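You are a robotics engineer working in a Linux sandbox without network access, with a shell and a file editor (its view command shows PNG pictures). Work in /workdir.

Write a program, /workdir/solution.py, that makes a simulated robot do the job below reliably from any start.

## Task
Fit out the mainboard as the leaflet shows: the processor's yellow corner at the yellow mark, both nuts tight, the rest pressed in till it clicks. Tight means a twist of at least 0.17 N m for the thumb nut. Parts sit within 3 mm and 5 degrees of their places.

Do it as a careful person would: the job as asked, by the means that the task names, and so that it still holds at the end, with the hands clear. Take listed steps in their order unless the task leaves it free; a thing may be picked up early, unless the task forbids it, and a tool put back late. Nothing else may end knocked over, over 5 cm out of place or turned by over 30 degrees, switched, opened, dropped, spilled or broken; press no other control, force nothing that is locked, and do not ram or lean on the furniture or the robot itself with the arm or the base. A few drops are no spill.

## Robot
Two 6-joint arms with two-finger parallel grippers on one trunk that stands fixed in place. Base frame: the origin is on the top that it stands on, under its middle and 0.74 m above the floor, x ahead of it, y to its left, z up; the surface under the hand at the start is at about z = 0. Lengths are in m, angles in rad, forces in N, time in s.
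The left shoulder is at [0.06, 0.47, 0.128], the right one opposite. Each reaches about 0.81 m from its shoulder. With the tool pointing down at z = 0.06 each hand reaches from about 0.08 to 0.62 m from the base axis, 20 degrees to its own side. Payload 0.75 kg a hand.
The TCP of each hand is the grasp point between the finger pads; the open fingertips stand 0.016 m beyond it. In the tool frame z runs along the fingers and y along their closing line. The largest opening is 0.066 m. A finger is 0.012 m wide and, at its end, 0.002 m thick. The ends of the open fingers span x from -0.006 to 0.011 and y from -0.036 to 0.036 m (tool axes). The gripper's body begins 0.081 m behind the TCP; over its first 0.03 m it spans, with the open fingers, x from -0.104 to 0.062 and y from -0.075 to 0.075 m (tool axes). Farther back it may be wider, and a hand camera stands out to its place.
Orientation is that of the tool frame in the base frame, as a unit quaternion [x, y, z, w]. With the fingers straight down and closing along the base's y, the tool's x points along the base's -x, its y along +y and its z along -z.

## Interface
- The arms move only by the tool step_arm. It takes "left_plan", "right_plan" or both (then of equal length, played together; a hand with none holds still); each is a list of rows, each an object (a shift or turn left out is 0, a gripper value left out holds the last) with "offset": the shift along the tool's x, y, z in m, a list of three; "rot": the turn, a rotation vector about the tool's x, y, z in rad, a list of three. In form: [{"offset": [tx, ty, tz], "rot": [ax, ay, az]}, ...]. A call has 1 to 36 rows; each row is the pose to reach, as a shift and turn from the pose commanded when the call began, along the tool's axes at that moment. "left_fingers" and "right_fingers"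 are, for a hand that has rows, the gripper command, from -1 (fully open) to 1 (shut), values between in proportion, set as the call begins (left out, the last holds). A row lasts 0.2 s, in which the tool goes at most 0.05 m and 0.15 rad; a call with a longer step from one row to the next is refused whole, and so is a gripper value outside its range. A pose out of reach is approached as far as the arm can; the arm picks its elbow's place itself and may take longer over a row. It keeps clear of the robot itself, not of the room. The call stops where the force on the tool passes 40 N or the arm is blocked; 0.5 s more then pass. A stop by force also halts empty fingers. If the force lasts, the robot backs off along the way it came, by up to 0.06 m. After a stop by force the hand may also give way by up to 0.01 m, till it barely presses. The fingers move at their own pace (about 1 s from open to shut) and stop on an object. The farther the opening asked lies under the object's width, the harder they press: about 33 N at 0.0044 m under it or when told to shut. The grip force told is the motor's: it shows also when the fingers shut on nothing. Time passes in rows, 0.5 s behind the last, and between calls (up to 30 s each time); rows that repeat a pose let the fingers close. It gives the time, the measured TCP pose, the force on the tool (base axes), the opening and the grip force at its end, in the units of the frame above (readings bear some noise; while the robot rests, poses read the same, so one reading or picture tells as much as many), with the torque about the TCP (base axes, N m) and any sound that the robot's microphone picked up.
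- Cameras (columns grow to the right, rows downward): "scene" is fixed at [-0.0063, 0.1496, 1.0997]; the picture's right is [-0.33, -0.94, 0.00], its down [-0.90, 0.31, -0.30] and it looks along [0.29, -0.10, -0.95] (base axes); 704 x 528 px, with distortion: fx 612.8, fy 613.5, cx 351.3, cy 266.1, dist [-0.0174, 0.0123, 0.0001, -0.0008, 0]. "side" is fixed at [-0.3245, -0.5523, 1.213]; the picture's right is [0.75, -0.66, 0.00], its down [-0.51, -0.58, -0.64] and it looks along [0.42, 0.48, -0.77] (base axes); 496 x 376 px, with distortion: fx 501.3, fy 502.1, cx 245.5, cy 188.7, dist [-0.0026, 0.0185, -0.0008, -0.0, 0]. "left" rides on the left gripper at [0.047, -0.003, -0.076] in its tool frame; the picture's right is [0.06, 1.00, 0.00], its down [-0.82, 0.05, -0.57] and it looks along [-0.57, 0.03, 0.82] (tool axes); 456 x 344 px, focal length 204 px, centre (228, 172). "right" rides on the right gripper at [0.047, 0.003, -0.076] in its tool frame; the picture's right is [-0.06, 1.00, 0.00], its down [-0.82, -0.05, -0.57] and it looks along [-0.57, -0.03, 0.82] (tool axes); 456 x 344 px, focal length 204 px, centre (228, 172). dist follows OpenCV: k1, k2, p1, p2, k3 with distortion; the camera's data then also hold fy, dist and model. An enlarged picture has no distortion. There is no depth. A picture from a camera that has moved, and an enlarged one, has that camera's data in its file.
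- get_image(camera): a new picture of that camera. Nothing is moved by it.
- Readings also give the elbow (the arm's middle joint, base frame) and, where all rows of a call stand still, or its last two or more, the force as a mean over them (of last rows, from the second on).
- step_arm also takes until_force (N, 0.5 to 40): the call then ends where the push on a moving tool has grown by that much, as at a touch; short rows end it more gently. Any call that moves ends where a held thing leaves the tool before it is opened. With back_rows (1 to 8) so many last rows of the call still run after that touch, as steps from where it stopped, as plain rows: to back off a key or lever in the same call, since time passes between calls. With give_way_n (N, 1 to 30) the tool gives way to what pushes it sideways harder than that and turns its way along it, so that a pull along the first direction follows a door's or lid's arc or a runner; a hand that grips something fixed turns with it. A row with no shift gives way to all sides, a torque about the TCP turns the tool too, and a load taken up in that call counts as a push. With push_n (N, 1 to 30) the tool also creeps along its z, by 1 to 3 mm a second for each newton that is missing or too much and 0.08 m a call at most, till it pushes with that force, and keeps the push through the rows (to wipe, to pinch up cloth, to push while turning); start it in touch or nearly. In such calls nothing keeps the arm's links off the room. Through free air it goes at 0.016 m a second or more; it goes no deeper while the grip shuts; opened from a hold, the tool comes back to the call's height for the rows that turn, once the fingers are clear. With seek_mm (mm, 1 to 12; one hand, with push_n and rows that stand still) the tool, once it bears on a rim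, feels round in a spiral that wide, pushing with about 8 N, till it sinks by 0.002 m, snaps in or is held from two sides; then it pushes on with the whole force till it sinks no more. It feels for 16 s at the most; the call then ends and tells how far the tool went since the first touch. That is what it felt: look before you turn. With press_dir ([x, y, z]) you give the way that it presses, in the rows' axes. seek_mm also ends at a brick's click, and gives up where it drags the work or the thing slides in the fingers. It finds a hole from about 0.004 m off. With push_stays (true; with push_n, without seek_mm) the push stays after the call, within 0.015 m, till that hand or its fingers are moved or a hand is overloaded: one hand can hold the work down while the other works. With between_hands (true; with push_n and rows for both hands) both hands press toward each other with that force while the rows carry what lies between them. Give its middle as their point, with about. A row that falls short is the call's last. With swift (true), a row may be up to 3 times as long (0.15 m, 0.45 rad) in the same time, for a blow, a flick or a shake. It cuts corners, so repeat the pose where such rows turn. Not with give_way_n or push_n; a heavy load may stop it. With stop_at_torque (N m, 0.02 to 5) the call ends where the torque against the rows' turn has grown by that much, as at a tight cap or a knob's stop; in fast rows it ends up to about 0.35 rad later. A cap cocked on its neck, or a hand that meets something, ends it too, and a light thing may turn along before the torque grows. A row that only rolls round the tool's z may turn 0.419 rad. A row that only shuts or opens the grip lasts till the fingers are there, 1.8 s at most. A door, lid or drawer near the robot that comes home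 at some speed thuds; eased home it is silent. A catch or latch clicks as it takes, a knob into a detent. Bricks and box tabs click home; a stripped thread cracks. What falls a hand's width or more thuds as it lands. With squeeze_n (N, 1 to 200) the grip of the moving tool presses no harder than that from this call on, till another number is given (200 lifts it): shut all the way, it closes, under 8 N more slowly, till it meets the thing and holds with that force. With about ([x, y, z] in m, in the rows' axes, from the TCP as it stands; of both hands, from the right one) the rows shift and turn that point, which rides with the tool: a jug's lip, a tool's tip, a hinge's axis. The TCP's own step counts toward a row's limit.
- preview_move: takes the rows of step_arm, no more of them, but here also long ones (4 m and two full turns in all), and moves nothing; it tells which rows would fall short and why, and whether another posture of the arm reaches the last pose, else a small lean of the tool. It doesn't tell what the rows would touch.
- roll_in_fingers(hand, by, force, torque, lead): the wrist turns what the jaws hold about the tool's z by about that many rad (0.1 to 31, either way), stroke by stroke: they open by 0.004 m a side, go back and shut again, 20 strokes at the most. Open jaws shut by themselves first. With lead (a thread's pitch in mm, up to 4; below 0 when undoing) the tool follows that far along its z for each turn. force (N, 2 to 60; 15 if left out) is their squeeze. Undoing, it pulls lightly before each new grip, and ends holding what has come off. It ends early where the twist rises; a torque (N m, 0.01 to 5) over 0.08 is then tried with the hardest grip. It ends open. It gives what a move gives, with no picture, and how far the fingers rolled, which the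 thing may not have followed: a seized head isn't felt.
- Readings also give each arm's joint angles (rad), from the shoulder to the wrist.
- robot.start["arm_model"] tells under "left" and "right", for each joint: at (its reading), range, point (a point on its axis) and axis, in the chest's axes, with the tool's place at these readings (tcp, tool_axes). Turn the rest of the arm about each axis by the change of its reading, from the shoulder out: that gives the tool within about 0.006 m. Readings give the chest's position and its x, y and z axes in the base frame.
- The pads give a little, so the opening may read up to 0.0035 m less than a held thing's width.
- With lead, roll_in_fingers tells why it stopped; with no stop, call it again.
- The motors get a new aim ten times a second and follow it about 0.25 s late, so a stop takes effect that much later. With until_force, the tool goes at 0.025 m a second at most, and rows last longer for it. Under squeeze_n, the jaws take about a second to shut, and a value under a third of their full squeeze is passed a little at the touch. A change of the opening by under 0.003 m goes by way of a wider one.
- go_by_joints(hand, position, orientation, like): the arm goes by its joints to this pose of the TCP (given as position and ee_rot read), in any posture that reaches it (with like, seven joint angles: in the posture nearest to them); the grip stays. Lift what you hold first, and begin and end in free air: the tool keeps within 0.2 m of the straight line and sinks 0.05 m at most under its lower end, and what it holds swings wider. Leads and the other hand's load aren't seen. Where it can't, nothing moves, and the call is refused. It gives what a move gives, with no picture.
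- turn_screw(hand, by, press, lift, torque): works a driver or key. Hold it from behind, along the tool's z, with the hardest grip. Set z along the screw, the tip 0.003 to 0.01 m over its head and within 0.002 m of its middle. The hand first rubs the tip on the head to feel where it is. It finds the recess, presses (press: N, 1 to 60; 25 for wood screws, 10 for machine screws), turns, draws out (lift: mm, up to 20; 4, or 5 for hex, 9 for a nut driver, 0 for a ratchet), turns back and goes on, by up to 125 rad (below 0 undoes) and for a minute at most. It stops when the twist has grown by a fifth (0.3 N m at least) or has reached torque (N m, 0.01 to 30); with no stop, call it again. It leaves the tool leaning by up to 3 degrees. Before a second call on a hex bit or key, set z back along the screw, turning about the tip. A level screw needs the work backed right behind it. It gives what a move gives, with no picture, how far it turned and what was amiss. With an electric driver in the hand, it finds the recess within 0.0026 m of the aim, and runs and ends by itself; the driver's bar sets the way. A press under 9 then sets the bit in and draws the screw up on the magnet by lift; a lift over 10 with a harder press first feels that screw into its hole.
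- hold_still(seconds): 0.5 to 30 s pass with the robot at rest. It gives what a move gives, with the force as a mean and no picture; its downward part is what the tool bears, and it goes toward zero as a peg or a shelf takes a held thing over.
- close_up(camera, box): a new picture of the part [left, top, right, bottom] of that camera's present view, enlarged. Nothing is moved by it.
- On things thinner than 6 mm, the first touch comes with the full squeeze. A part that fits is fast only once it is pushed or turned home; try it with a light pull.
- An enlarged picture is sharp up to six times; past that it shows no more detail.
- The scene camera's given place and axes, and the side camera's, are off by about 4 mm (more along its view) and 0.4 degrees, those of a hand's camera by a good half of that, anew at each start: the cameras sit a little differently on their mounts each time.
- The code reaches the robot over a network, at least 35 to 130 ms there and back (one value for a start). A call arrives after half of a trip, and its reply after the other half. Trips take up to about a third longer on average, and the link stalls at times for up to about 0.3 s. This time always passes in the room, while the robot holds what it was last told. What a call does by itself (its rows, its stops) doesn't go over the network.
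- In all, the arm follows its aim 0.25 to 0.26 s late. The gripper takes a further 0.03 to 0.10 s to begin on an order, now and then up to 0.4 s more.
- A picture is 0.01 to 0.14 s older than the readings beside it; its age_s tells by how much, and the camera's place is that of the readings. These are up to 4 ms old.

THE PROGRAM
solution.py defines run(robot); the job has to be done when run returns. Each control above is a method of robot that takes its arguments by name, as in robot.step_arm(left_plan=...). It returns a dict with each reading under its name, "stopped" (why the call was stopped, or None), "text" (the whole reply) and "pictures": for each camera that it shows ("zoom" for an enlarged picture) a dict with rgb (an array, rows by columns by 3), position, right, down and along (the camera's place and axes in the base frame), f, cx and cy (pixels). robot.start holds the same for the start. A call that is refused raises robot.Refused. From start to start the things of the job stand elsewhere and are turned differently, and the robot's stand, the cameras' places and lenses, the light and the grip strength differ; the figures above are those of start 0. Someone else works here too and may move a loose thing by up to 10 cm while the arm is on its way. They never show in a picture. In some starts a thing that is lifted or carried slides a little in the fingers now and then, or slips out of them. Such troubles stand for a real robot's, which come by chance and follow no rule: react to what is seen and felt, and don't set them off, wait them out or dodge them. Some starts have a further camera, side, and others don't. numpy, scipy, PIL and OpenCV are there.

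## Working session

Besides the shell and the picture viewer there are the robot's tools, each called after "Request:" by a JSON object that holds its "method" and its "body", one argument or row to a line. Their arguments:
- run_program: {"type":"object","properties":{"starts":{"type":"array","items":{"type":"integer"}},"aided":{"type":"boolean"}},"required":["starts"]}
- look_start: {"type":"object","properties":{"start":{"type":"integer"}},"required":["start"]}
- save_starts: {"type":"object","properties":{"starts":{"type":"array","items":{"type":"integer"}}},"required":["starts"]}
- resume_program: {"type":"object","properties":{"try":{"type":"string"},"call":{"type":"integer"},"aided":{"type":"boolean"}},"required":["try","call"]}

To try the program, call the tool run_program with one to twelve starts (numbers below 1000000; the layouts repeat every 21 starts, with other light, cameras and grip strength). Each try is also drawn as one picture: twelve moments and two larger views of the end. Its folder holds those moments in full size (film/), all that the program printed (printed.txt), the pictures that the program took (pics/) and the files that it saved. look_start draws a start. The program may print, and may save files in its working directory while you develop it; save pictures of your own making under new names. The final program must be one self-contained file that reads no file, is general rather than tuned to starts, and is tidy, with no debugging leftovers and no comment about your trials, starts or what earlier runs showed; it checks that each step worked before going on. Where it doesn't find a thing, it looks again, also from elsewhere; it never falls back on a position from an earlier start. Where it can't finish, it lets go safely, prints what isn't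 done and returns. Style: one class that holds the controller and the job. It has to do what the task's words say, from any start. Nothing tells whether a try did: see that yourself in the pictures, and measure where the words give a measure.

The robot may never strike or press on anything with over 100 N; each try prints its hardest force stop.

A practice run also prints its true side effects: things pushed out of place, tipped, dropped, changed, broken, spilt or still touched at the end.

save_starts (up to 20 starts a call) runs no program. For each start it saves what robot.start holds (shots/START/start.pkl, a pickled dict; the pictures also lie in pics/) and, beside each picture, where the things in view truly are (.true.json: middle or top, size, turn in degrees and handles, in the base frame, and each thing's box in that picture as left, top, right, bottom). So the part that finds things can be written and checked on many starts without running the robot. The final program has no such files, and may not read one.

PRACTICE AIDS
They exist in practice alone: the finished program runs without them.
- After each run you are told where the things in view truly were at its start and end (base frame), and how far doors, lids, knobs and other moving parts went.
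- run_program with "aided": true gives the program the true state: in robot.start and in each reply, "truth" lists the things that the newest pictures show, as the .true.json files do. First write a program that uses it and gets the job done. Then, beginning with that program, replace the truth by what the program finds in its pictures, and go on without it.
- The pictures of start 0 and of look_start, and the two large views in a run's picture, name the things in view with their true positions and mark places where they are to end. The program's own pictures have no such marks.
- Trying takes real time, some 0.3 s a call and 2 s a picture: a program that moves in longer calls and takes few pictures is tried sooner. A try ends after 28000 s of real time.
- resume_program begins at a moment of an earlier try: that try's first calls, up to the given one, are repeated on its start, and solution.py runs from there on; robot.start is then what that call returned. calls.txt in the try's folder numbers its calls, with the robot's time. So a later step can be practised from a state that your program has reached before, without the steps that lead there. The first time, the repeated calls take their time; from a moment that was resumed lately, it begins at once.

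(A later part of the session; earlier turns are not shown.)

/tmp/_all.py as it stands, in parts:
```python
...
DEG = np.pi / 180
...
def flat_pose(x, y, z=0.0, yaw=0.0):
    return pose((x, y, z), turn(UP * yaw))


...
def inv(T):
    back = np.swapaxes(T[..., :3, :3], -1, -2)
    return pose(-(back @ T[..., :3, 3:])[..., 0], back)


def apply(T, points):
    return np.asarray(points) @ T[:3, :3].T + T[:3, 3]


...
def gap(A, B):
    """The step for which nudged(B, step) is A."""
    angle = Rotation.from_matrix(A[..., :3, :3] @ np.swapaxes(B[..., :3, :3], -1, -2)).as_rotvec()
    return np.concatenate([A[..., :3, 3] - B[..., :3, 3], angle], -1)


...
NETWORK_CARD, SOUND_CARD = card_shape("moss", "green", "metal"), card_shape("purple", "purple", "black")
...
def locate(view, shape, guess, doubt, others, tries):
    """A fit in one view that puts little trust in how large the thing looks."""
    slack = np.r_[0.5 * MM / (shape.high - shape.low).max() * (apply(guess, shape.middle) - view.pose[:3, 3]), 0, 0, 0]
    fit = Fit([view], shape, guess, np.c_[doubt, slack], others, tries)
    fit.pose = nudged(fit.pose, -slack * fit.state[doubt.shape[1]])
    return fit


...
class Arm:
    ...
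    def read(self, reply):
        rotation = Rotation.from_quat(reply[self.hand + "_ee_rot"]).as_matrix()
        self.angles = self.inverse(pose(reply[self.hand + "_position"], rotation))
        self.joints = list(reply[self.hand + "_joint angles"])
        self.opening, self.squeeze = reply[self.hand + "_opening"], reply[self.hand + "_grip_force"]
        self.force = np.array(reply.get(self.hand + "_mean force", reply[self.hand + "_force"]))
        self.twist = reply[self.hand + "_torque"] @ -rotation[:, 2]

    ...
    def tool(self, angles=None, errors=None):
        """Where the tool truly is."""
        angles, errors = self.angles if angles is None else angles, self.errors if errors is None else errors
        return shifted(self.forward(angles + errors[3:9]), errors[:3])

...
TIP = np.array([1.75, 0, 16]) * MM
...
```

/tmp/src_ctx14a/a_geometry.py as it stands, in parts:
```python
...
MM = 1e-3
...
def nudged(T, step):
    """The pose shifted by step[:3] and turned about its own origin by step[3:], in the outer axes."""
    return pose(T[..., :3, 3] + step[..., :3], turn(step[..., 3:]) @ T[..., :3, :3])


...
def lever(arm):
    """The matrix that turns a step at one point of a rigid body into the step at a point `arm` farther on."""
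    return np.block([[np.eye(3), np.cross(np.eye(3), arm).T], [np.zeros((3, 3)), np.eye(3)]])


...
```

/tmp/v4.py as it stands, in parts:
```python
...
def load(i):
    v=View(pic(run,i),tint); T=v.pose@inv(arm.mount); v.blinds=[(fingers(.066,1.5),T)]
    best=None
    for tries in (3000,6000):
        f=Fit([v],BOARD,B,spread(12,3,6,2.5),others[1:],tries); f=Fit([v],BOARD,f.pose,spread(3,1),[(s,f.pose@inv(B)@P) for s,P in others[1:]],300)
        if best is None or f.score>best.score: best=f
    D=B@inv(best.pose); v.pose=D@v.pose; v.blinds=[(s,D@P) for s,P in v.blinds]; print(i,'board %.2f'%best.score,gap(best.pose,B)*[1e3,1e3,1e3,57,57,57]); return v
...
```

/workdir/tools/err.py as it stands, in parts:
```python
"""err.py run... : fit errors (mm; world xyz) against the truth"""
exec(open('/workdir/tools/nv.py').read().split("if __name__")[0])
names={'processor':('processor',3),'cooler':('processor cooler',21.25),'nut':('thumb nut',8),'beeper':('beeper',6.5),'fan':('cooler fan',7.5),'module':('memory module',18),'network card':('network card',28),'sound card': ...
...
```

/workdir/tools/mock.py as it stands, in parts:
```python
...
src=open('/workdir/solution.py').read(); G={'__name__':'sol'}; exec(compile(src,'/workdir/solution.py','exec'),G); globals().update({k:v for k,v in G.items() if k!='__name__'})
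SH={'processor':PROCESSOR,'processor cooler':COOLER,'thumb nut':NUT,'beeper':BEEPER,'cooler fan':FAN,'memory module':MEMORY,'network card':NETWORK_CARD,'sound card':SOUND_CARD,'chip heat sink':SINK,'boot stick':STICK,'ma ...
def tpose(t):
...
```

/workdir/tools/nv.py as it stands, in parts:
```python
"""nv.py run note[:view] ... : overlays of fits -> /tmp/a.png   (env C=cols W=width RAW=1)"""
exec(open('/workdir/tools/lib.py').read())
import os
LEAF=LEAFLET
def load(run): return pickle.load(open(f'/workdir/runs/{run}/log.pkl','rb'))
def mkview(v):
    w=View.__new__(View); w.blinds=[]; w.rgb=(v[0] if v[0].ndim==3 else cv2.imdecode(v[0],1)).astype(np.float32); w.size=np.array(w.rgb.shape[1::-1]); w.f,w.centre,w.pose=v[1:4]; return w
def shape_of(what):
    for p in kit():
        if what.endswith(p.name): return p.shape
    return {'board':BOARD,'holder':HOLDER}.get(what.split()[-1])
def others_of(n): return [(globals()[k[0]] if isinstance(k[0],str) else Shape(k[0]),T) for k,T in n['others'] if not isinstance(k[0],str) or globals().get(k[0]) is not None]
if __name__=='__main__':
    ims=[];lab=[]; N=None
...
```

```bash
cd /workdir; cat > /tmp/ce.py <<'E'
import sys
exec(open('/workdir/tools/lib.py').read())
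import re
for run in sys.argv[1:]:
    L=pickle.load(open(f'/workdir/runs/{run}/log.pkl','rb')); N=L['notes']; T=L['truth']; log=open(f'/workdir/runs/{run}/log.txt').read().split('\n')
    rig=T['mainboard test rig'][0][1]; B=flat_pose(*rig['centre'][:2],0,rig['yaw']*DEG); ev=[]
    for i,n in enumerate(N):
        if n['what'].startswith('held') and 'card' in n['what'] and n['hand']=='left' and N[i+1]['what']=='board':
            name=n['what'][5:]; t=[t for k,t in T[name] if k==n['n']]
            if not t: continue
            t=t[0]; sh=NETWORK_CARD; est=inv(N[i+1]['pose'])@n['pose']; e=apply(est,sh.middle)*1e3; tr=apply(inv(B),np.array(t['centre']))*1e3
            g=gap(est,np.eye(4))/DEG
            ev.append((n['n'],'#%d %s sc %.2f z%.0f err %s est rot %s true tilt %d yaw %+.0f'%(i,name[:3],n['score'],tr[2],np.round(e-tr,1),np.round(g[3:],1),t['tilt'],(t['yaw']-rig['yaw']+180)%360-180)))
    for l in log:
        m=re.match(r'\[(\d+) ',l)
        if m and ('RETRY' in l or 'snap' in l or 'thumbs 8' in l or 'TROUBLE' in l): ev.append((int(m.group(1)),'   '+l[l.index(']')+1:][:30]))
    print(run); ev.sort(key=lambda e:e[0]); print('\n'.join(e[1] for e in ev))
E
python3 /tmp/ce.py 047_start7 047_start54 047_start16
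```

```text
047_start7
#18 net sc 0.73 z86 err [2.5 0.7 1.8] est rot [0.  0.9 0.3] true tilt 0 yaw +0
#20 net sc 0.68 z58 err [2.1 0.5 1.1] est rot [ 0.4 -0.2 -0.1] true tilt 1 yaw +0
    RETRY [0. 0.]
#22 net sc 0.73 z83 err [1.8 0.6 0.8] est rot [0.2 4.7 0. ] true tilt 4 yaw +0
#24 net sc 0.69 z58 err [1.2 0.4 1.5] est rot [ 0.1 -0.1  0.1] true tilt 1 yaw +0
      thumbs 8.5 [ 2.1  -0.74  2.
      reply step_arm None | heard
#41 sou sc 0.61 z87 err [-1.4  0.6  2.8] est rot [1.1 3.  0.5] true tilt 1 yaw +1
#43 sou sc 0.59 z57 err [-1.7  0.   2.4] est rot [0.1 0.2 0. ] true tilt 4 yaw +0
    RETRY [-0.25  0.  ]
#45 sou sc 0.65 z83 err [-1.2 -0.1  1. ] est rot [-0.7 -0.2 -0.1] true tilt 3 yaw +0
#47 sou sc 0.60 z58 err [-0.9  0.2  2.1] est rot [ 0.2 -0.  -0.3] true tilt 2 yaw +0
    RETRY [-0.25 -0.25]
#49 sou sc 0.60 z83 err [-1.7 -0.2  2.4] est rot [-1.2 -0.  -0.1] true tilt 3 yaw +0
#51 sou sc 0.60 z59 err [-1.5 -0.4  2. ] est rot [ 0.8 -0.   0.3] true tilt 3 yaw +0
    RETRY [ 0.5  -0.25]
#53 sou sc 0.63 z84 err [-1.  -0.4  1.9] est rot [-0.1  0.2 -0.1] true tilt 3 yaw +0
#55 sou sc 0.60 z57 err [-1.6  0.5  2.2] est rot [ 0.1 -0.2  0.2] true tilt 3 yaw +0
    RETRY [ 1.   -0.25]
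#57 sou sc 0.64 z83 err [-1.2 -0.3  1.7] est rot [-1.2  0.3 -0.1] true tilt 3 yaw +0
#59 sou sc 0.60 z59 err [-1.8  0.1  1.5] est rot [ 0.9 -0.3 -0.1] true tilt 3 yaw +0
    RETRY [ 1.25 -0.25]
#61 sou sc 0.61 z83 err [-1.2 -0.1  1.1] est rot [ 0.8 -0.6 -0. ] true tilt 3 yaw +0
#63 sou sc 0.59 z58 err [-1.3 -0.1  1.4] est rot [-0.  -0.1  0.1] true tilt 2 yaw +0
    RETRY [ 1.  -0.5]
#65 sou sc 0.62 z82 err [-1.1 -0.7  2.4] est rot [-2.1  0.5  0. ] true tilt 3 yaw +0
#67 sou sc 0.58 z58 err [-1.6  0.1  2.4] est rot [ 1.  -0.1 -0.2] true tilt 3 yaw +0
    RETRY [ 1.  -0.5]
#69 sou sc 0.66 z83 err [-0.6  0.2  0.9] est rot [ 0.3  0.2 -0.2] true tilt 2 yaw +0
#71 sou sc 0.62 z59 err [-1.  -0.1  1.2] est rot [ 0.2 -0.2  0.1] true tilt 3 yaw +0
    RETRY [-0.75  0.75]
    TROUBLE it does not go in
#80 sou sc 0.61 z89 err [-0.9 -0.4  1.5] est rot [0.6 2.  0.2] true tilt 1 yaw +0
#82 sou sc 0.63 z58 err [-1.6 -0.1  2.3] est rot [ 0.4 -0.  -0. ] true tilt 3 yaw +0
    RETRY [ 0.5  -0.25]
#84 sou sc 0.63 z83 err [-1.5  0.4  2.2] est rot [ 0.5  0.2 -0. ] true tilt 3 yaw +0
#86 sou sc 0.59 z57 err [-1.1  0.3  2.5] est rot [0.  0.1 0. ] true tilt 3 yaw +0
    RETRY [ 0.5  -0.25]
#88 sou sc 0.64 z83 err [-0.7  0.2  1.1] est rot [-0.5 -0.6 -0.1] true tilt 2 yaw +0
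#90 sou sc 0.65 z58 err [-0.5  0.3  1.5] est rot [ 0.2 -0.1  0.2] true tilt 2 yaw +0
    RETRY [ 0.75 -0.25]
#92 sou sc 0.69 z84 err [-1.   0.2  1.2] est rot [ 0.3 -0.   0.2] true tilt 2 yaw +0
#94 sou sc 0.62 z59 err [-1.2  0.1  1.2] est rot [-0.2  0.   0.2] true tilt 2 yaw +0
    RETRY [ 0.75 -0.5 ]
#96 sou sc 0.64 z85 err [-1.4  0.6  2.7] est rot [ 0.6  0.7 -0.3] true tilt 3 yaw +0
#98 sou sc 0.59 z58 err [-1.7  0.8  2.2] est rot [ 0.1 -0.2  0.1] true tilt 4 yaw +0
    RETRY [ 0.75 -0.5 ]
#100 sou sc 0.66 z84 err [-1.1  0.1  0.2] est rot [-0.4 -0.6 -0.1] true tilt 2 yaw +0
#102 sou sc 0.65 z59 err [-0.8  0.5  0.9] est rot [ 0.  -0.   0.1] true tilt 1 yaw +0
    RETRY [ 0.25 -0.75]
#104 sou sc 0.56 z84 err [-1.5  0.1  2.4] est rot [-0.6  1.3 -0.3] true tilt 3 yaw +0
#106 sou sc 0.59 z57 err [-1.2  0.5  2.7] est rot [ 0.6 -0.2  0.1] true tilt 4 yaw +0
    RETRY [ 0.75 -0.5 ]
#108 sou sc 0.72 z81 err [-0.6 -0.4 -0.6] est rot [-0.8  0.4 -0. ] true tilt 1 yaw +0
#110 sou sc 0.73 z61 err [ 0.3 -0.4 -0.9] est rot [ 0.4 -0.3 -0. ] true tilt 0 yaw +0
      thumbs 8.5 [ 2.4  -1.59  5.
      reply step_arm None | heard
047_start54
#15 sou sc 0.71 z95 err [-0.5 -0.  -0.9] est rot [-1.4 -1.  -0.4] true tilt 2 yaw +0
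#17 sou sc 0.61 z59 err [-0.2 -0.8 -0.1] est rot [-0.5  0.1 -0.2] true tilt 0 yaw +0
      reply step_arm None | heard
#27 net sc 0.54 z86 err [-0.2  0.3  0.7] est rot [-0.   0.8 -0.5] true tilt 0 yaw +0
#29 net sc 0.49 z59 err [-1.1  0.3  1.3] est rot [-0.  -0.1  0.1] true tilt 1 yaw +0
    RETRY [0.25 0.  ]
#31 net sc 0.56 z82 err [-0.9  0.   2.8] est rot [-0.3  0.5 -0.3] true tilt 2 yaw +0
#33 net sc 0.57 z58 err [-1.2  0.3  2.9] est rot [-0.4 -0.2 -0.2] true tilt 3 yaw +0
    RETRY [0.25 0.25]
#35 net sc 0.60 z79 err [-1.5 -0.8  2.9] est rot [0.6 0.1 0.1] true tilt 3 yaw +0
#37 net sc 0.56 z57 err [-0.7 -0.1  3. ] est rot [-0.2 -0.  -0. ] true tilt 3 yaw +0
    RETRY [0.75 0.25]
#39 net sc 0.59 z82 err [-1.2  0.2  3.3] est rot [0.2 0.4 0.2] true tilt 3 yaw +0
#41 net sc 0.57 z57 err [-1.4 -0.3  3.5] est rot [-0.2 -0.3 -0. ] true tilt 3 yaw +0
    RETRY [0.5 0.5]
#43 net sc 0.60 z80 err [-0.9 -0.7  3.1] est rot [0.2 0.2 0.1] true tilt 3 yaw +0
#45 net sc 0.57 z57 err [-0.9 -0.1  3.1] est rot [-0.  0.  0.] true tilt 3 yaw +0
    RETRY [0.5 0.5]
#47 net sc 0.60 z80 err [-1.  -0.5  2.8] est rot [ 0.1 -0.1 -0.3] true tilt 3 yaw +0
#49 net sc 0.55 z57 err [-0.7 -0.3  2.6] est rot [-0.  -0.  -0.2] true tilt 3 yaw +0
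    RETRY [0.75 0.5 ]
#51 net sc 0.59 z82 err [-0.9 -0.4  2.5] est rot [0.  0.2 0.5] true tilt 3 yaw +1
#53 net sc 0.54 z57 err [-1.  -0.1  3.2] est rot [-0.2 -0.  -0.2] true tilt 3 yaw +0
    RETRY [1.  0.5]
#55 net sc 0.59 z81 err [-1.9 -0.2  2.7] est rot [0.5 0.6 0.1] true tilt 3 yaw +0
#57 net sc 0.54 z58 err [-1.7 -0.2  2.5] est rot [-0.1 -0.1 -0.4] true tilt 3 yaw +0
    RETRY [0.5  0.75]
    TROUBLE it does not go in
#66 net sc 0.54 z87 err [-0.3 -0.2 -0.3] est rot [-0.3 -0.9  0.4] true tilt 1 yaw +0
#68 net sc 0.49 z60 err [-0.2  0.  -0.7] est rot [-0.3 -0.1 -0.2] true tilt 1 yaw +0
      thumbs 8.5 [-0.34 -2.31  2.
      reply step_arm None | heard
047_start16
#15 net sc 0.68 z94 err [-1.4 -0.3  4.3] est rot [0.5 3.2 0.4] true tilt 2 yaw +1
#17 net sc 0.75 z54 err [ 0.3 -0.5  0.6] est rot [-1.2 -4.5  0.2] true tilt 2 yaw +0
    RETRY [0.25 0.  ]
#19 net sc 0.80 z78 err [ 0.8 -0.5  0.5] est rot [-0.1 -2.1  0. ] true tilt 1 yaw +0
#21 net sc 0.77 z59 err [ 0.7 -0.1  0.8] est rot [0.  0.1 0.1] true tilt 2 yaw +0
    RETRY [0.25 0.25]
#23 net sc 0.76 z84 err [ 0.6 -1.2  1. ] est rot [ 0.  -0.1 -0.1] true tilt 3 yaw +0
#25 net sc 0.79 z59 err [ 0.2 -1.1  0.8] est rot [-0.  -0.1 -0.1] true tilt 3 yaw +0
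      thumbs 8.5 [-0.03 -0.75  3.
      reply step_arm None | heard
#38 sou sc 0.70 z87 err [ 2.8 -0.2  2.9] est rot [0.6 0.7 0.1] true tilt 1 yaw +0
#40 sou sc 0.52 z57 err [ 3.2 -0.3  2.4] est rot [-0.1 -0.1 -0. ] true tilt 1 yaw +0
    RETRY [-0.25  0.  ]
#42 sou sc 0.65 z82 err [ 3.1 -0.3  2.1] est rot [-0.2  2.9  0.2] true tilt 4 yaw +0
#44 sou sc 0.50 z58 err [ 1.9 -0.6  1.9] est rot [-0.1 -0.1  0.1] true tilt 1 yaw +0
    RETRY [-0.25  0.  ]
#46 sou sc 0.57 z83 err [1.1 0.2 0.8] est rot [0.5 4.2 0.1] true tilt 4 yaw +0
#48 sou sc 0.45 z59 err [1.  0.3 0.8] est rot [-0.3 -0.3  0. ] true tilt 1 yaw +0
      reply step_arm None | heard
```

```bash
cd /workdir; C=3 W=600 python3 tools/nv.py 047_start54 29 37 68 047_start7 51 110 047_start16 40
```

```text
(no output)
```

View /tmp/a.png

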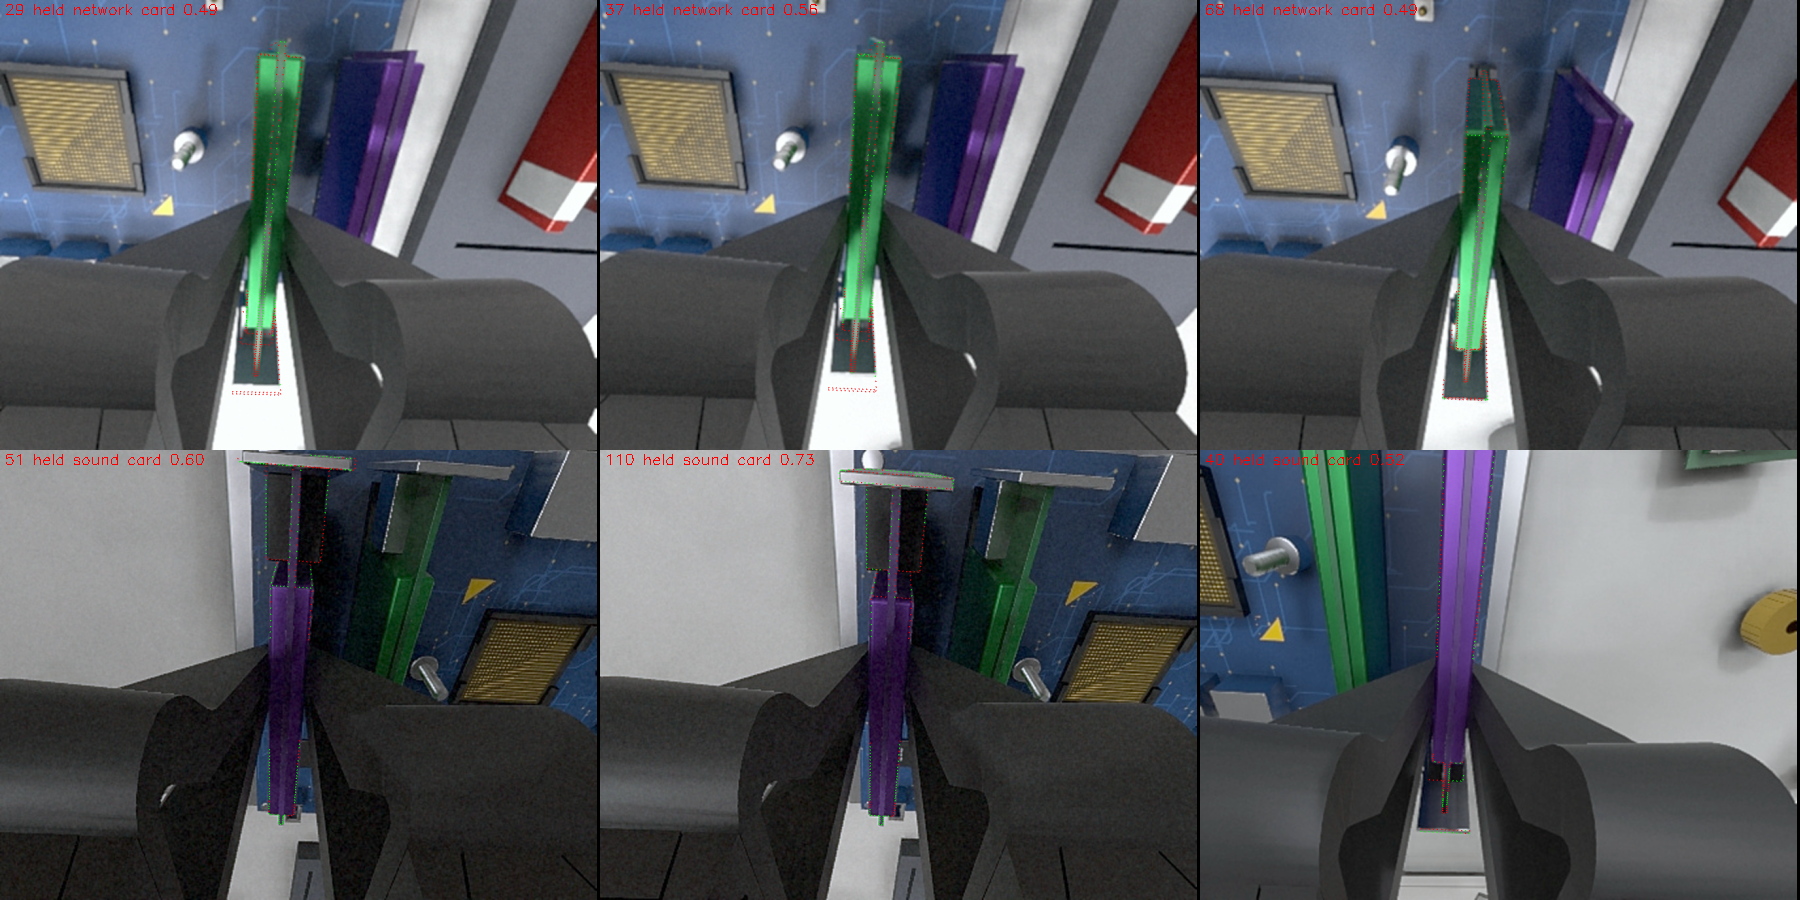

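```bash
cd /workdir; grep -n -A8 "^def gap\|^def nudged\|^def lever" src/a_geometry.py; cat > /tmp/ch.py <<'E'
import sys,re
exec(open('/workdir/tools/nv.py').read().split("if __name__")[0])
def chains():
    out=[]
    for f in sorted(glob.glob('/workdir/runs/04[67]_*/log.pkl')):
        run=f.split('/')[3]; L=load(run); N=L['notes']; T=L['truth']; log=open(f'/workdir/runs/{run}/log.txt').read().split('\n')
        rig=T['mainboard test rig'][0][1]; B=flat_pose(*rig['centre'][:2],0,rig['yaw']*DEG); cur=None
        for i,n in enumerate(N):
            if n['what'].startswith('held') and 'card' in n['what'] and n['hand']=='left' and N[i+1]['what']=='board':
                name=n['what'][5:]; t=[t for k,t in T[name] if k==n['n']]
                if not N[i-1]['what']=='board' or not N[i-2]['what'].startswith('held'):
                    k=[j for j,l in enumerate(log) if 'fit %d held'%i in l][0]
                    g=np.array(list(map(float,re.findall(r'\[([^\]]*)\]',log[k+1])[-1].split())))*np.r_[[MM]*3,[DEG]*3]
                    cur=dict(run=run,name=name,g0=nudged(inv(n['tool'])@n['pose'],-g),items=[]); out.append(cur)
                if t: cur['items'].append((i,n,N[i+1]['pose'],apply(inv(B),np.array(t[0]['centre']))*1e3,t[0]['tilt']))
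    return out
def err(tool,g,board,tr): return apply(inv(board)@tool@g,NETWORK_CARD.middle)*1e3-tr
def fits(view,shape,tool,g,others,doubts):
    axes=lever(tool[:3,:3]@(g[:3,3]-TIP))@np.kron(np.eye(2),tool[:3,:3])
    return [locate(view,shape,tool@g,axes*d*np.repeat((MM,DEG),3),others,800) for d in doubts]
FIRM,LOOSE,WILD=(0.5,1.2,1.2,0.5,0.15,0.6),(3,1.2,4,1,4,1),(6,3,6,5,10,4)
def v_none(view,shape,tool,g,others,k): return g
def v_old(view,shape,tool,g,others,k):
    a,b,c=fits(view,shape,tool,g,others,(FIRM,LOOSE,WILD)); f=b if b.score>a.score+.05 or k%2==0 else a; f=c if c.score>f.score+.12 else f; return inv(tool)@f.pose
def swivel(d,th):
    def v(view,shape,tool,g,others,k):
        a,b,c=fits(view,shape,tool,g,others,(d if k%2==0 else FIRM,LOOSE,WILD)); f=b if b.score>a.score+th else a; f=c if c.score>f.score+.12 else f; return inv(tool)@f.pose
    return v
def run(v,C,show=False):
    E=[]
    for c in C:
        g=c['g0']; es=[]
        for k,(i,n,board,tr,tilt) in enumerate(c['items'][:8]):
            g=v(mkview(n['views'][-1]),shape_of(n['what']),n['tool'],g,others_of(n),k); e=err(n['tool'],g,board,tr); es.append(e)
        E.append(es)
    return E
if __name__=='__main__':
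    C=chains(); V=dict(none=v_none,old=v_old,sw=swivel((0.8,1.2,0.8,1,4,1),.05),sw2=swivel((1.5,1.2,0.5,1,3,1),.05)); R={k:run(v,C) for k,v in V.items()}
    for j,c in enumerate(C):
        print(c['run'][1:3],c['run'][9:].ljust(3),c['name'][:3],len(c['items']),' | '.join(k+' '+' '.join('%4.1f,%4.1f'%(e[0],e[2]) for e in (R[k][j][:1] if k=='none' else [R[k][j][1],R[k][j][-1]])) for k in V))
    for k in V: print(k,'first',np.sqrt(np.mean([np.square(es[0 if k=='none' else 1]) for es in R[k]],0)),'later',np.sqrt(np.mean([np.square(e) for es in R[k] for e in es[3::2]],0)))
E
time python3 /tmp/ch.py
```

```text
55:def nudged(T, step):
56-    """The pose shifted by step[:3] and turned about its own origin by step[3:], in the outer axes."""
57-    return pose(T[..., :3, 3] + step[..., :3], turn(step[..., 3:]) @ T[..., :3, :3])
58-
59-
60:def gap(A, B):
61-    """The step for which nudged(B, step) is A."""
62-    angle = Rotation.from_matrix(A[..., :3, :3] @ np.swapaxes(B[..., :3, :3], -1, -2)).as_rotvec()
63-    return np.concatenate([A[..., :3, 3] - B[..., :3, 3], angle], -1)
64-
65-
66:def lever(arm):
67-    """The matrix that turns a step at one point of a rigid body into the step at a point `arm` farther on."""
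68-    return np.block([[np.eye(3), np.cross(np.eye(3), arm).T], [np.zeros((3, 3)), np.eye(3)]])
69-
70-
71-def yaw_of(T):
72-    return np.arctan2(T[1, 0], T[0, 0])
73-
74-
46 116 sou 2 none  1.7,-0.9 | old -0.5,-1.7 -0.5,-1.7 | sw -0.3,-1.4 -0.3,-1.4 | sw2 -0.4,-1.5 -0.4,-1.5
46 116 net 2 none  0.5,-1.0 | old -0.2,-0.9 -0.2,-0.9 | sw -0.2,-0.9 -0.2,-0.9 | sw2 -0.2,-0.8 -0.2,-0.8
46 128 sou 2 none -3.6, 2.1 | old -1.1, 0.4 -1.1, 0.4 | sw -1.4, 1.1 -1.4, 1.1 | sw2 -1.1, 0.4 -1.1, 0.4
46 128 net 2 none -0.6,-0.8 | old -0.9,-0.9 -0.9,-0.9 | sw -0.8,-1.2 -0.8,-1.2 | sw2 -0.8,-1.3 -0.8,-1.3
46 47  net 2 none  0.4,-0.0 | old -0.5, 1.3 -0.5, 1.3 | sw -0.4, 1.0 -0.4, 1.0 | sw2 -0.4, 1.0 -0.4, 1.0
46 47  sou 2 none  0.8,-1.3 | old  0.5,-1.0  0.5,-1.0 | sw  0.9,-1.6  0.9,-1.6 | sw2  0.7,-1.4  0.7,-1.4
46 54  sou 2 none -1.3,-0.1 | old -0.2,-1.3 -0.2,-1.3 | sw -0.3,-0.8 -0.3,-0.8 | sw2 -0.3,-0.9 -0.3,-0.9
46 54  net 2 none -1.1,-2.7 | old -0.5,-2.4 -0.5,-2.4 | sw -0.6,-2.5 -0.6,-2.5 | sw2 -0.6,-2.6 -0.6,-2.6
46 59  sou 2 none -0.5,-0.8 | old -0.2,-1.7 -0.2,-1.7 | sw -0.6,-0.9 -0.6,-0.9 | sw2 -0.7,-0.7 -0.7,-0.7
46 59  net 2 none -1.9,-1.9 | old -0.9,-0.6 -0.9,-0.6 | sw -1.0,-0.7 -1.0,-0.7 | sw2 -1.0,-0.8 -1.0,-0.8
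46 68  net 2 none  0.8, 0.1 | old -0.2, 0.1 -0.2, 0.1 | sw -0.3, 0.2 -0.3, 0.2 | sw2 -0.4, 0.4 -0.4, 0.4
46 68  sou 2 none  0.4,-1.2 | old -0.4,-0.2 -0.4,-0.2 | sw -0.4,-0.2 -0.4,-0.2 | sw2 -0.4,-0.2 -0.4,-0.2
47 116 sou 2 none  1.6,-0.6 | old  0.1,-0.5  0.1,-0.5 | sw  0.1,-0.5  0.1,-0.5 | sw2  0.1,-0.5  0.1,-0.5
47 116 net 2 none -0.1,-1.0 | old  0.1,-0.1  0.1,-0.1 | sw  0.0,-0.2  0.0,-0.2 | sw2 -0.0,-0.2 -0.0,-0.2
47 128 sou 2 none -3.7, 1.1 | old -0.7, 0.0 -0.7, 0.0 | sw -0.7, 0.0 -0.7, 0.0 | sw2 -0.7, 0.0 -0.7, 0.0
47 128 net 6 none -1.5,-1.3 | old -1.7, 0.7 -1.3,-0.9 | sw -1.0,-0.6 -1.2,-1.4 | sw2 -0.9,-0.7 -1.0,-1.5
47 16  net 6 none -0.4, 2.7 | old  0.1, 0.0  0.4, 1.1 | sw  0.3, 0.5  0.3, 1.0 | sw2  0.0,-0.4  0.2, 0.9
47 16  sou 6 none  1.0, 1.3 | old  3.3, 2.5  1.4, 1.6 | sw  2.0, 1.1  1.0, 0.5 | sw2  2.1, 1.1  1.1, 0.3
47 20  net 2 none -0.2,-1.7 | old -0.7, 1.0 -0.7, 1.0 | sw -0.9,-0.2 -0.9,-0.2 | sw2 -1.0,-0.6 -1.0,-0.6
47 45  sou 2 none -1.4, 2.2 | old  0.1,-1.4  0.1,-1.4 | sw -0.0,-1.1 -0.0,-1.1 | sw2 -0.1,-0.8 -0.1,-0.8
47 45  net 2 none  0.7,-2.5 | old -0.1,-1.3 -0.1,-1.3 | sw  0.0,-1.5  0.0,-1.5 | sw2  0.1,-1.6  0.1,-1.6
47 54  sou 2 none -1.0,-0.1 | old -0.2,-0.1 -0.2,-0.1 | sw -0.3, 0.0 -0.3, 0.0 | sw2 -0.3, 0.0 -0.3, 0.0
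47 54  net 16 none -0.1,-0.6 | old -1.0,-1.5 -0.6,-1.1 | sw -1.0,-1.5 -0.4,-0.6 | sw2 -1.0,-1.4 -0.7,-1.2
47 54  net 2 none -0.5,-0.5 | old -0.2,-0.8 -0.2,-0.8 | sw -0.3,-0.8 -0.3,-0.8 | sw2 -0.3,-0.8 -0.3,-0.8
47 68  net 2 none  0.7, 0.4 | old  0.2,-0.9  0.2,-0.9 | sw  0.3,-0.7  0.3,-0.7 | sw2  0.3,-0.7  0.3,-0.7
47 68  sou 2 none  0.1,-1.7 | old -0.1, 0.1 -0.1, 0.1 | sw -0.0,-0.1 -0.0,-0.1 | sw2  0.0,-0.2  0.0,-0.2
47 7   net 4 none  3.2, 2.0 | old  1.8, 0.5  1.9, 2.4 | sw  2.5, 1.7  2.0, 2.5 | sw2  2.9, 2.3  1.8, 2.7
47 7   sou 16 none  0.1,-0.7 | old -1.7, 2.3 -1.6, 2.4 | sw  0.3,-1.6 -1.6, 2.3 | sw2  0.3,-1.6 -1.5, 2.2
47 7   sou 16 none -0.6,-2.0 | old  0.2,-1.1 -1.1, 1.1 | sw -1.6, 2.3 -1.2, 1.2 | sw2 -1.6, 2.3 -1.2, 1.1
none first [1.42 0.6  1.45] later [1.12 0.53 3.19]
old first [0.95 0.36 1.18] later [1.27 0.41 2.07]
sw first [0.88 0.37 1.13] later [1.1  0.37 1.64]
sw2 first [0.91 0.37 1.15] later [1.06 0.39 1.69]
real	2m21.392s
user	3m25.884s
sys	0m5.664s
```

```bash
cd /workdir; grep "touch\|bear 5\|bear 30\|bear 2[5-9]\|RETRY" runs/047_start7/log.txt | sed -n 11,62p | sed 's/^\[[0-9 .]*\] *//; s/  */ /g' | cut -c1-62 | paste - - - | column -t -s$'\t' | cut -c1-200; grep -n -A22 "def aims" src/d_arm.py
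```

```text
101:    def aims(self, path, wrench):
102-        """The commands for a list of angles: each joint is led by its play and by what it yields to the wrench."""
103-        recent = path[1:] - path[np.maximum(np.arange(1, len(path)) - 3, 0)]
104-        return path[1:] - self.sag + self.PLAY * np.clip(recent / 0.002, -1, 1) + self.give(wrench)
105-
106-    def give(self, wrench):
107-        """How far the commands must lead the joints for the tool to push with this wrench."""
108-        jacobian = gap(self.forward(self.angles + 1e-6 * np.eye(6)), self.forward(self.angles)).T / 1e-6
109-        return wrench @ jacobian / self.STIFFNESS
110-
111-    def room(self, angles):
112-        """How far (rad) the angles stay inside the range in which the arm moves well."""
113-        low = np.maximum(self.low, [-2.0, -1.5, 0.5, -2.2, 0.3, -3.0])
114-        both = np.stack([angles, angles + self.errors[3:9]])
115-        return np.minimum(both - low, np.minimum(self.high, [2.0, 1.2, 2.9, 2.2, 2.2, 3.0]) - both).min((0, -1))
116-
117-    def fouls_base(self, angles, opening):
118-        """Whether the hand would come nearer to the arm's own base than the robot lets it."""
119-        points = apply(self.forward(angles), hand_skin(opening, 15))
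120-        allowed = np.interp(points[:, 2], (0.02, 0.05, 0.1, 0.2, 0.25), (0.127, 0.119, 0.103, 0.103, 0.05))
121-        return np.any(norm(points[:, :2] - self.shoulder[:2]) < allowed)
122-
123-    def slopes(self, angles):
bash: column: command not found
```

```bash
cd /workdir; ls; ls src; wc -l src/*.py solution.py; cmp solution.py /tmp/final_v2.py; cat src/g_finding.py
```

```text
pics
runs
shots
solution.py
src
start0
tools
a_geometry.py
b_models.py
c_vision.py
c_whole.py
d_arm.py
e_parts.py
f_motion.py
g_finding.py
g_seeing.py
h_handling.py
i_nuts.py
j_job.py
x_dev.py
   205 src/a_geometry.py
    98 src/b_models.py
   223 src/c_vision.py
   161 src/c_whole.py
   141 src/d_arm.py
   141 src/e_parts.py
   187 src/f_motion.py
   196 src/g_finding.py
   124 src/g_seeing.py
   386 src/h_handling.py
    86 src/i_nuts.py
   123 src/j_job.py
    49 src/x_dev.py
  2041 solution.py
  4161 total

    # ------------------------------------------------------------ finding things

    def shoot(self, camera, box):
        """An enlarged picture of a part of a camera's view."""
        picture = self.call("close_up", camera=camera, box=[int(v) for v in box])["pictures"]["zoom"]
        if camera == "scene":
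            return View(picture, self.tints[camera], self.left.body() + self.right.body())
        arm = getattr(self, camera)
        view = View(picture, self.tints[camera], [(fingers(arm.opening, 1.5), arm.tool())])
        view.pose = arm.camera()
        return view

    def chart(self, camera, whole):
        """Takes enlarged pictures of all the table that shows in a camera's whole view."""
        pixels = whole.project(Chart.grid(0.02).reshape(-1, 3))
        pixels, size = pixels[whole.holds(pixels)], whole.size / 2.6
        last = np.maximum(pixels.max(0) - size, 0)
        first = np.minimum(pixels.min(0), last)
        corners = itertools.product(*map(np.linspace, first, last, 2 + ((last - first) / (0.82 * size)).astype(int)))
        boxes = [(*corner, *(corner + size)) for corner in corners
                 if np.all(abs(pixels - corner - size / 2) < 0.41 * size, 1).any()]
        return Chart([self.shoot(camera, box) for box in [(0, 0, *whole.size)] + boxes])

    def charts(self):
        """Yields charts of the table: by the scene camera with the left arm in two places, then by the left hand."""
        for swung in (0.75, 1.9):
            self.park(self.right), self.park(self.left, swung)
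            self.overview = self.chart("scene", View(self.robot.start["pictures"]["scene"]))
            self.leaflets += [Thing(LEAFLET, T) for T in self.overview.leaflets()
                              if all(abs(T[1, 3] - known.pose[1, 3]) > 0.3 for known in self.leaflets)]
            self.place_board(self.spot(self.overview, self.board))
            if self.board.pose is not None:
                self.holder.pose = self.spot(self.overview, self.holder)
                yield self.overview
        if self.board.pose is None:
            raise Trouble("the board is nowhere to be seen")
        self.employ(self.left)
        for place in ((0.22, 0.3, 0), (0.42, 0.44, 0), (0.44, 0.14, 0), (0.2, -0.02, 0), (0.4, -0.08, 0)):
            self.face(self.left, np.array(place), 0.3)
            chart = self.chart("left", self.left.view())
            if self.holder.pose is None:
                self.holder.pose = self.spot(chart, self.holder)
            yield chart

    def survey(self, wanted):
        """Looks for these parts as they are laid out, till all are surely found."""
        for number, chart in enumerate(self.charts()):
            for _ in range(2):
                self.identify(chart, [part for part in wanted if part.merit < SURE])
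            if all(part.merit >= SURE for part in wanted) and (self.leaflets or number):
                break
        self.clutter = self.overview.clutter(self.scenery())
        if self.first_sight is None:
            self.first_sight, self.laid_out = self.overview, self.scenery(self.board, self.holder)

    def spot(self, chart, thing):
        """The pose of the board or the holder; it stays what it was unless the chart clearly shows another."""
        others = self.scenery(self.board, self.holder, *self.parts)
        (likeness, guess), = chart.candidates(thing.shape, yawed(np.eye(4), 1), 1, chart.hidden_by(others))
        fit = max((Fit(chart.views[:1], thing.shape, guess @ T, spread(4, 6, 0.1, 0.05), others, 800)
                   for T in yawed(np.eye(4), 1)[::6]), key=lambda fit: fit.score)
        self.log('spot', len(thing.shape.solids), '%.2f %.2f' % (likeness, fit.score), fit.pose[:2, 3] * 1e3, yaw_of(fit.pose) / DEG)
        if likeness < 0.33 or fit.score < 0.25:
            return thing.pose
        corners = thing.shape.corners
        if thing.pose is not None and norm(apply(fit.pose, corners) - apply(thing.pose, corners)).max() < 6 * MM:
            return thing.pose
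        return flat_pose(*fit.pose[:2, 3], 0, yaw_of(fit.pose))

    def matches(self, chart, part, fallen):
        """The places in a chart that look like the part, as it is laid out or else fallen, each as (merit, pose)."""
        unsure = [part] + [other for other in self.parts if other.merit < SURE]
        beds = [self.board, self.holder] + [self.rest] * (part.shape is PROCESSOR)
        on_board = chart.hidden_by([(BOARD, self.board.pose)])
        barred = chart.hidden_by(self.scenery(*beds, *unsure))
        if part.upset and chart is self.overview:
            barred |= ~(chart.changed_since(self.first_sight) | chart.hidden_by(self.laid_out))
        lies = part.lies(part.falls if fallen else part.rests)
        guesses = chart.candidates(part.shape, lies, 5, barred | on_board)
        if fallen:
            guesses += chart.candidates(part.shape, lies, 3, barred | ~on_board)
        guesses = [(likeness, self.perched(part, T, chart.eye),
                    spread(4, 6, 4, 8) if fallen or T[2, 2] < 0.9 else spread(4, 6, 0.4, 0.1))
                   for likeness, T in guesses]
        if self.holder.pose is not None and not fallen:
            guesses += [(0.8, self.holder.pose @ slot, spread(1.5, 1, 0.4, 0.5)) for slot in part.slots]
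        others, found = self.scenery(*unsure), []
        for likeness, T, doubt in guesses:
            view = chart.view_of(part.shape, T)
            fit = locate(view, part.shape, T, doubt, others, 600)
            found.append((likeness * fit.score * hue_match(view, part.shape, fit.pose, others), fit.pose))
        return found

    def perched(self, part, T, eye):
        """A part's pose on the table; over the board or the holder, it is moved towards the eye to rest on that."""
        middle = apply(T, part.shape.middle)
        beds = [(thing.shape, thing.pose) for thing in (self.board, self.holder) if thing.pose is not None]
        level = np.clip(1 - cast(beds, np.r_[middle[:2], 1], -UP[None])[0][0], 0, 0.027)
        return shifted(T, (eye - middle) * level / (eye - middle)[2])

    def rivals(self, part, T):
        """The other parts that are believed to be where this one would be."""
        return [other for other in self.parts if other is not part and other.pose is not None
                and other.shape.distance(apply(inv(other.pose) @ T, part.shape.middle[None]), MM) < MM]

    def identify(self, chart, parts):
        """Gives these parts the best places in a chart that no other part has a better claim to."""
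        kinds = {part.shape: part for part in parts}
        found = {shape: self.matches(chart, part, False) for shape, part in kinds.items()}
        claims = [(merit, T, part) for part in parts for merit, T in found[part.shape]]
        for merit, T, part in ranked(claims):
            rivals = self.rivals(part, T)
            if merit > max([0.04, part.merit] + [other.merit for other in rivals]):
                for other in rivals:
                    other.lose()
                part.pose, part.merit = T, merit
        self.log('identify', *['%s %.2f %s' % (p.name, p.merit, p.pose is not None and (np.round(apply(p.pose, p.shape.middle) * 1e3), np.round(p.pose[2, :3], 1))) for p in parts])

    def suspects(self, chart, part):
        """The poses in a chart that are worth a closer look for a lost part, the best first."""
        found = self.matches(chart, part, False)
        found += [(merit * (1 if part.upset else 0.7), T) for merit, T in self.matches(chart, part, True)]
        found = [(merit, T) for merit, T in ranked(found) if merit > 0.08
                 and all(other.merit < SURE for other in self.rivals(part, T))]
        self.log('suspects', *['%.2f %s' % (m, np.round(apply(T, part.shape.middle) * 1e3)) for m, T in found[:5]])
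        return [T for _, T in found]

    def inspect(self, part):
        """Looks at a loose part from close by, and finds just how it lies. Returns whether it is there."""
        middle, others = apply(part.pose, part.shape.middle), self.scenery(part)
        still = spread(5, 5, 0.4, 0.1) if part.pose[2, 2] > 0.999 else spread(5, 5, 3, 4)
        for _ in range(2):
            self.face(self.left, middle, 0.17)
            view = self.look(self.left, apply(part.pose, part.around(0.04)))
            fits = [(locate(view, part.shape, part.pose @ twin, doubt, others, 2000), handicap)
                    for twin in part.look_alikes() for doubt, handicap in ((still, 0), (spread(6, 6, 7, 10), 0.07))]
            merits = [(fit.score - handicap) * hue_match(view, part.shape, fit.pose, others) for fit, handicap in fits]
            fit = fits[np.argmax(merits)][0]
            self.note('inspect ' + part.name, self.left, [view], fit, others)
            self.log('  merits', np.array(merits), mmdeg(gap(fit.pose, part.pose)))
            if max(merits) > 0.22:
                part.pose, part.merit = fit.pose, 1
                return True
        return False

    def study(self, part):
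        """Finds how a part lies that may have fallen, from above and from aside. Returns whether it is there.

        At the place where it is known to have been left, a fainter likeness will do.
        """
        arm, shape, others = self.left, part.shape, self.scenery(part)
        middle, floor = apply(part.pose, shape.middle), apply(part.pose, shape.corners)[:, 2].min()
        self.face(arm, middle, 0.17)
        above = self.look(arm, apply(part.pose, part.around(0.02)))
        guesses = [shifted(T, (*middle[:2], max(floor, 0))) for T in part.lies(part.falls)]
        guesses += [part.pose @ pose(rotation=turn(axis * k / 4)) for axis in (X, Y) for k in (-2, -1, 1, 2)]
        enough, checks = 0.2 if part.merit == 1 else 0.3, []
        found = [appraise(above, shape, part.pose, spread(4, 6), others)] + shortlist(above, shape, guesses, others)
        merit, best = ranked(found)[0]
        self.keep(part, 'above', above, others, found)
        if merit < enough / 2:
            return False
        for lean in (0.7, 0.55):
            self.face(arm, apply(best, shape.middle), 0.17, lean)
            aside = self.look(arm, apply(best, part.around()))
            checks.append(triangulate(above, aside, shape, [T for _, T in found], others))
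            self.keep(part, 'aside', aside, others, checks[-1:])
            if checks[-1][0] > 0.3:
                break
        merit, best = ranked(checks)[0]
        if merit > enough:
            part.pose, part.merit, part.upset = best, 1, True
        return merit > enough

    def confirm(self, part):
        return part.pose is not None and (not part.upset and self.inspect(part) or self.study(part))

    def find(self, part):
        """Makes sure where a loose part is; if it is not where it was, the whole table is searched."""
        if self.confirm(part):
            return
        part.lose()
        checked = [np.ones(3)]
        for chart in self.charts():
            quota = len(checked) + 2
            for T in self.suspects(chart, part):
                middle = apply(T, part.shape.middle)
                if len(checked) < quota and norm(middle - checked).min() > 0.012:
                    checked.append(middle)
                    part.pose = T
                    if self.confirm(part):
                        self.clutter = self.overview.clutter(self.scenery())
                        return
                    part.lose()
        raise Trouble("it is nowhere to be seen")
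```

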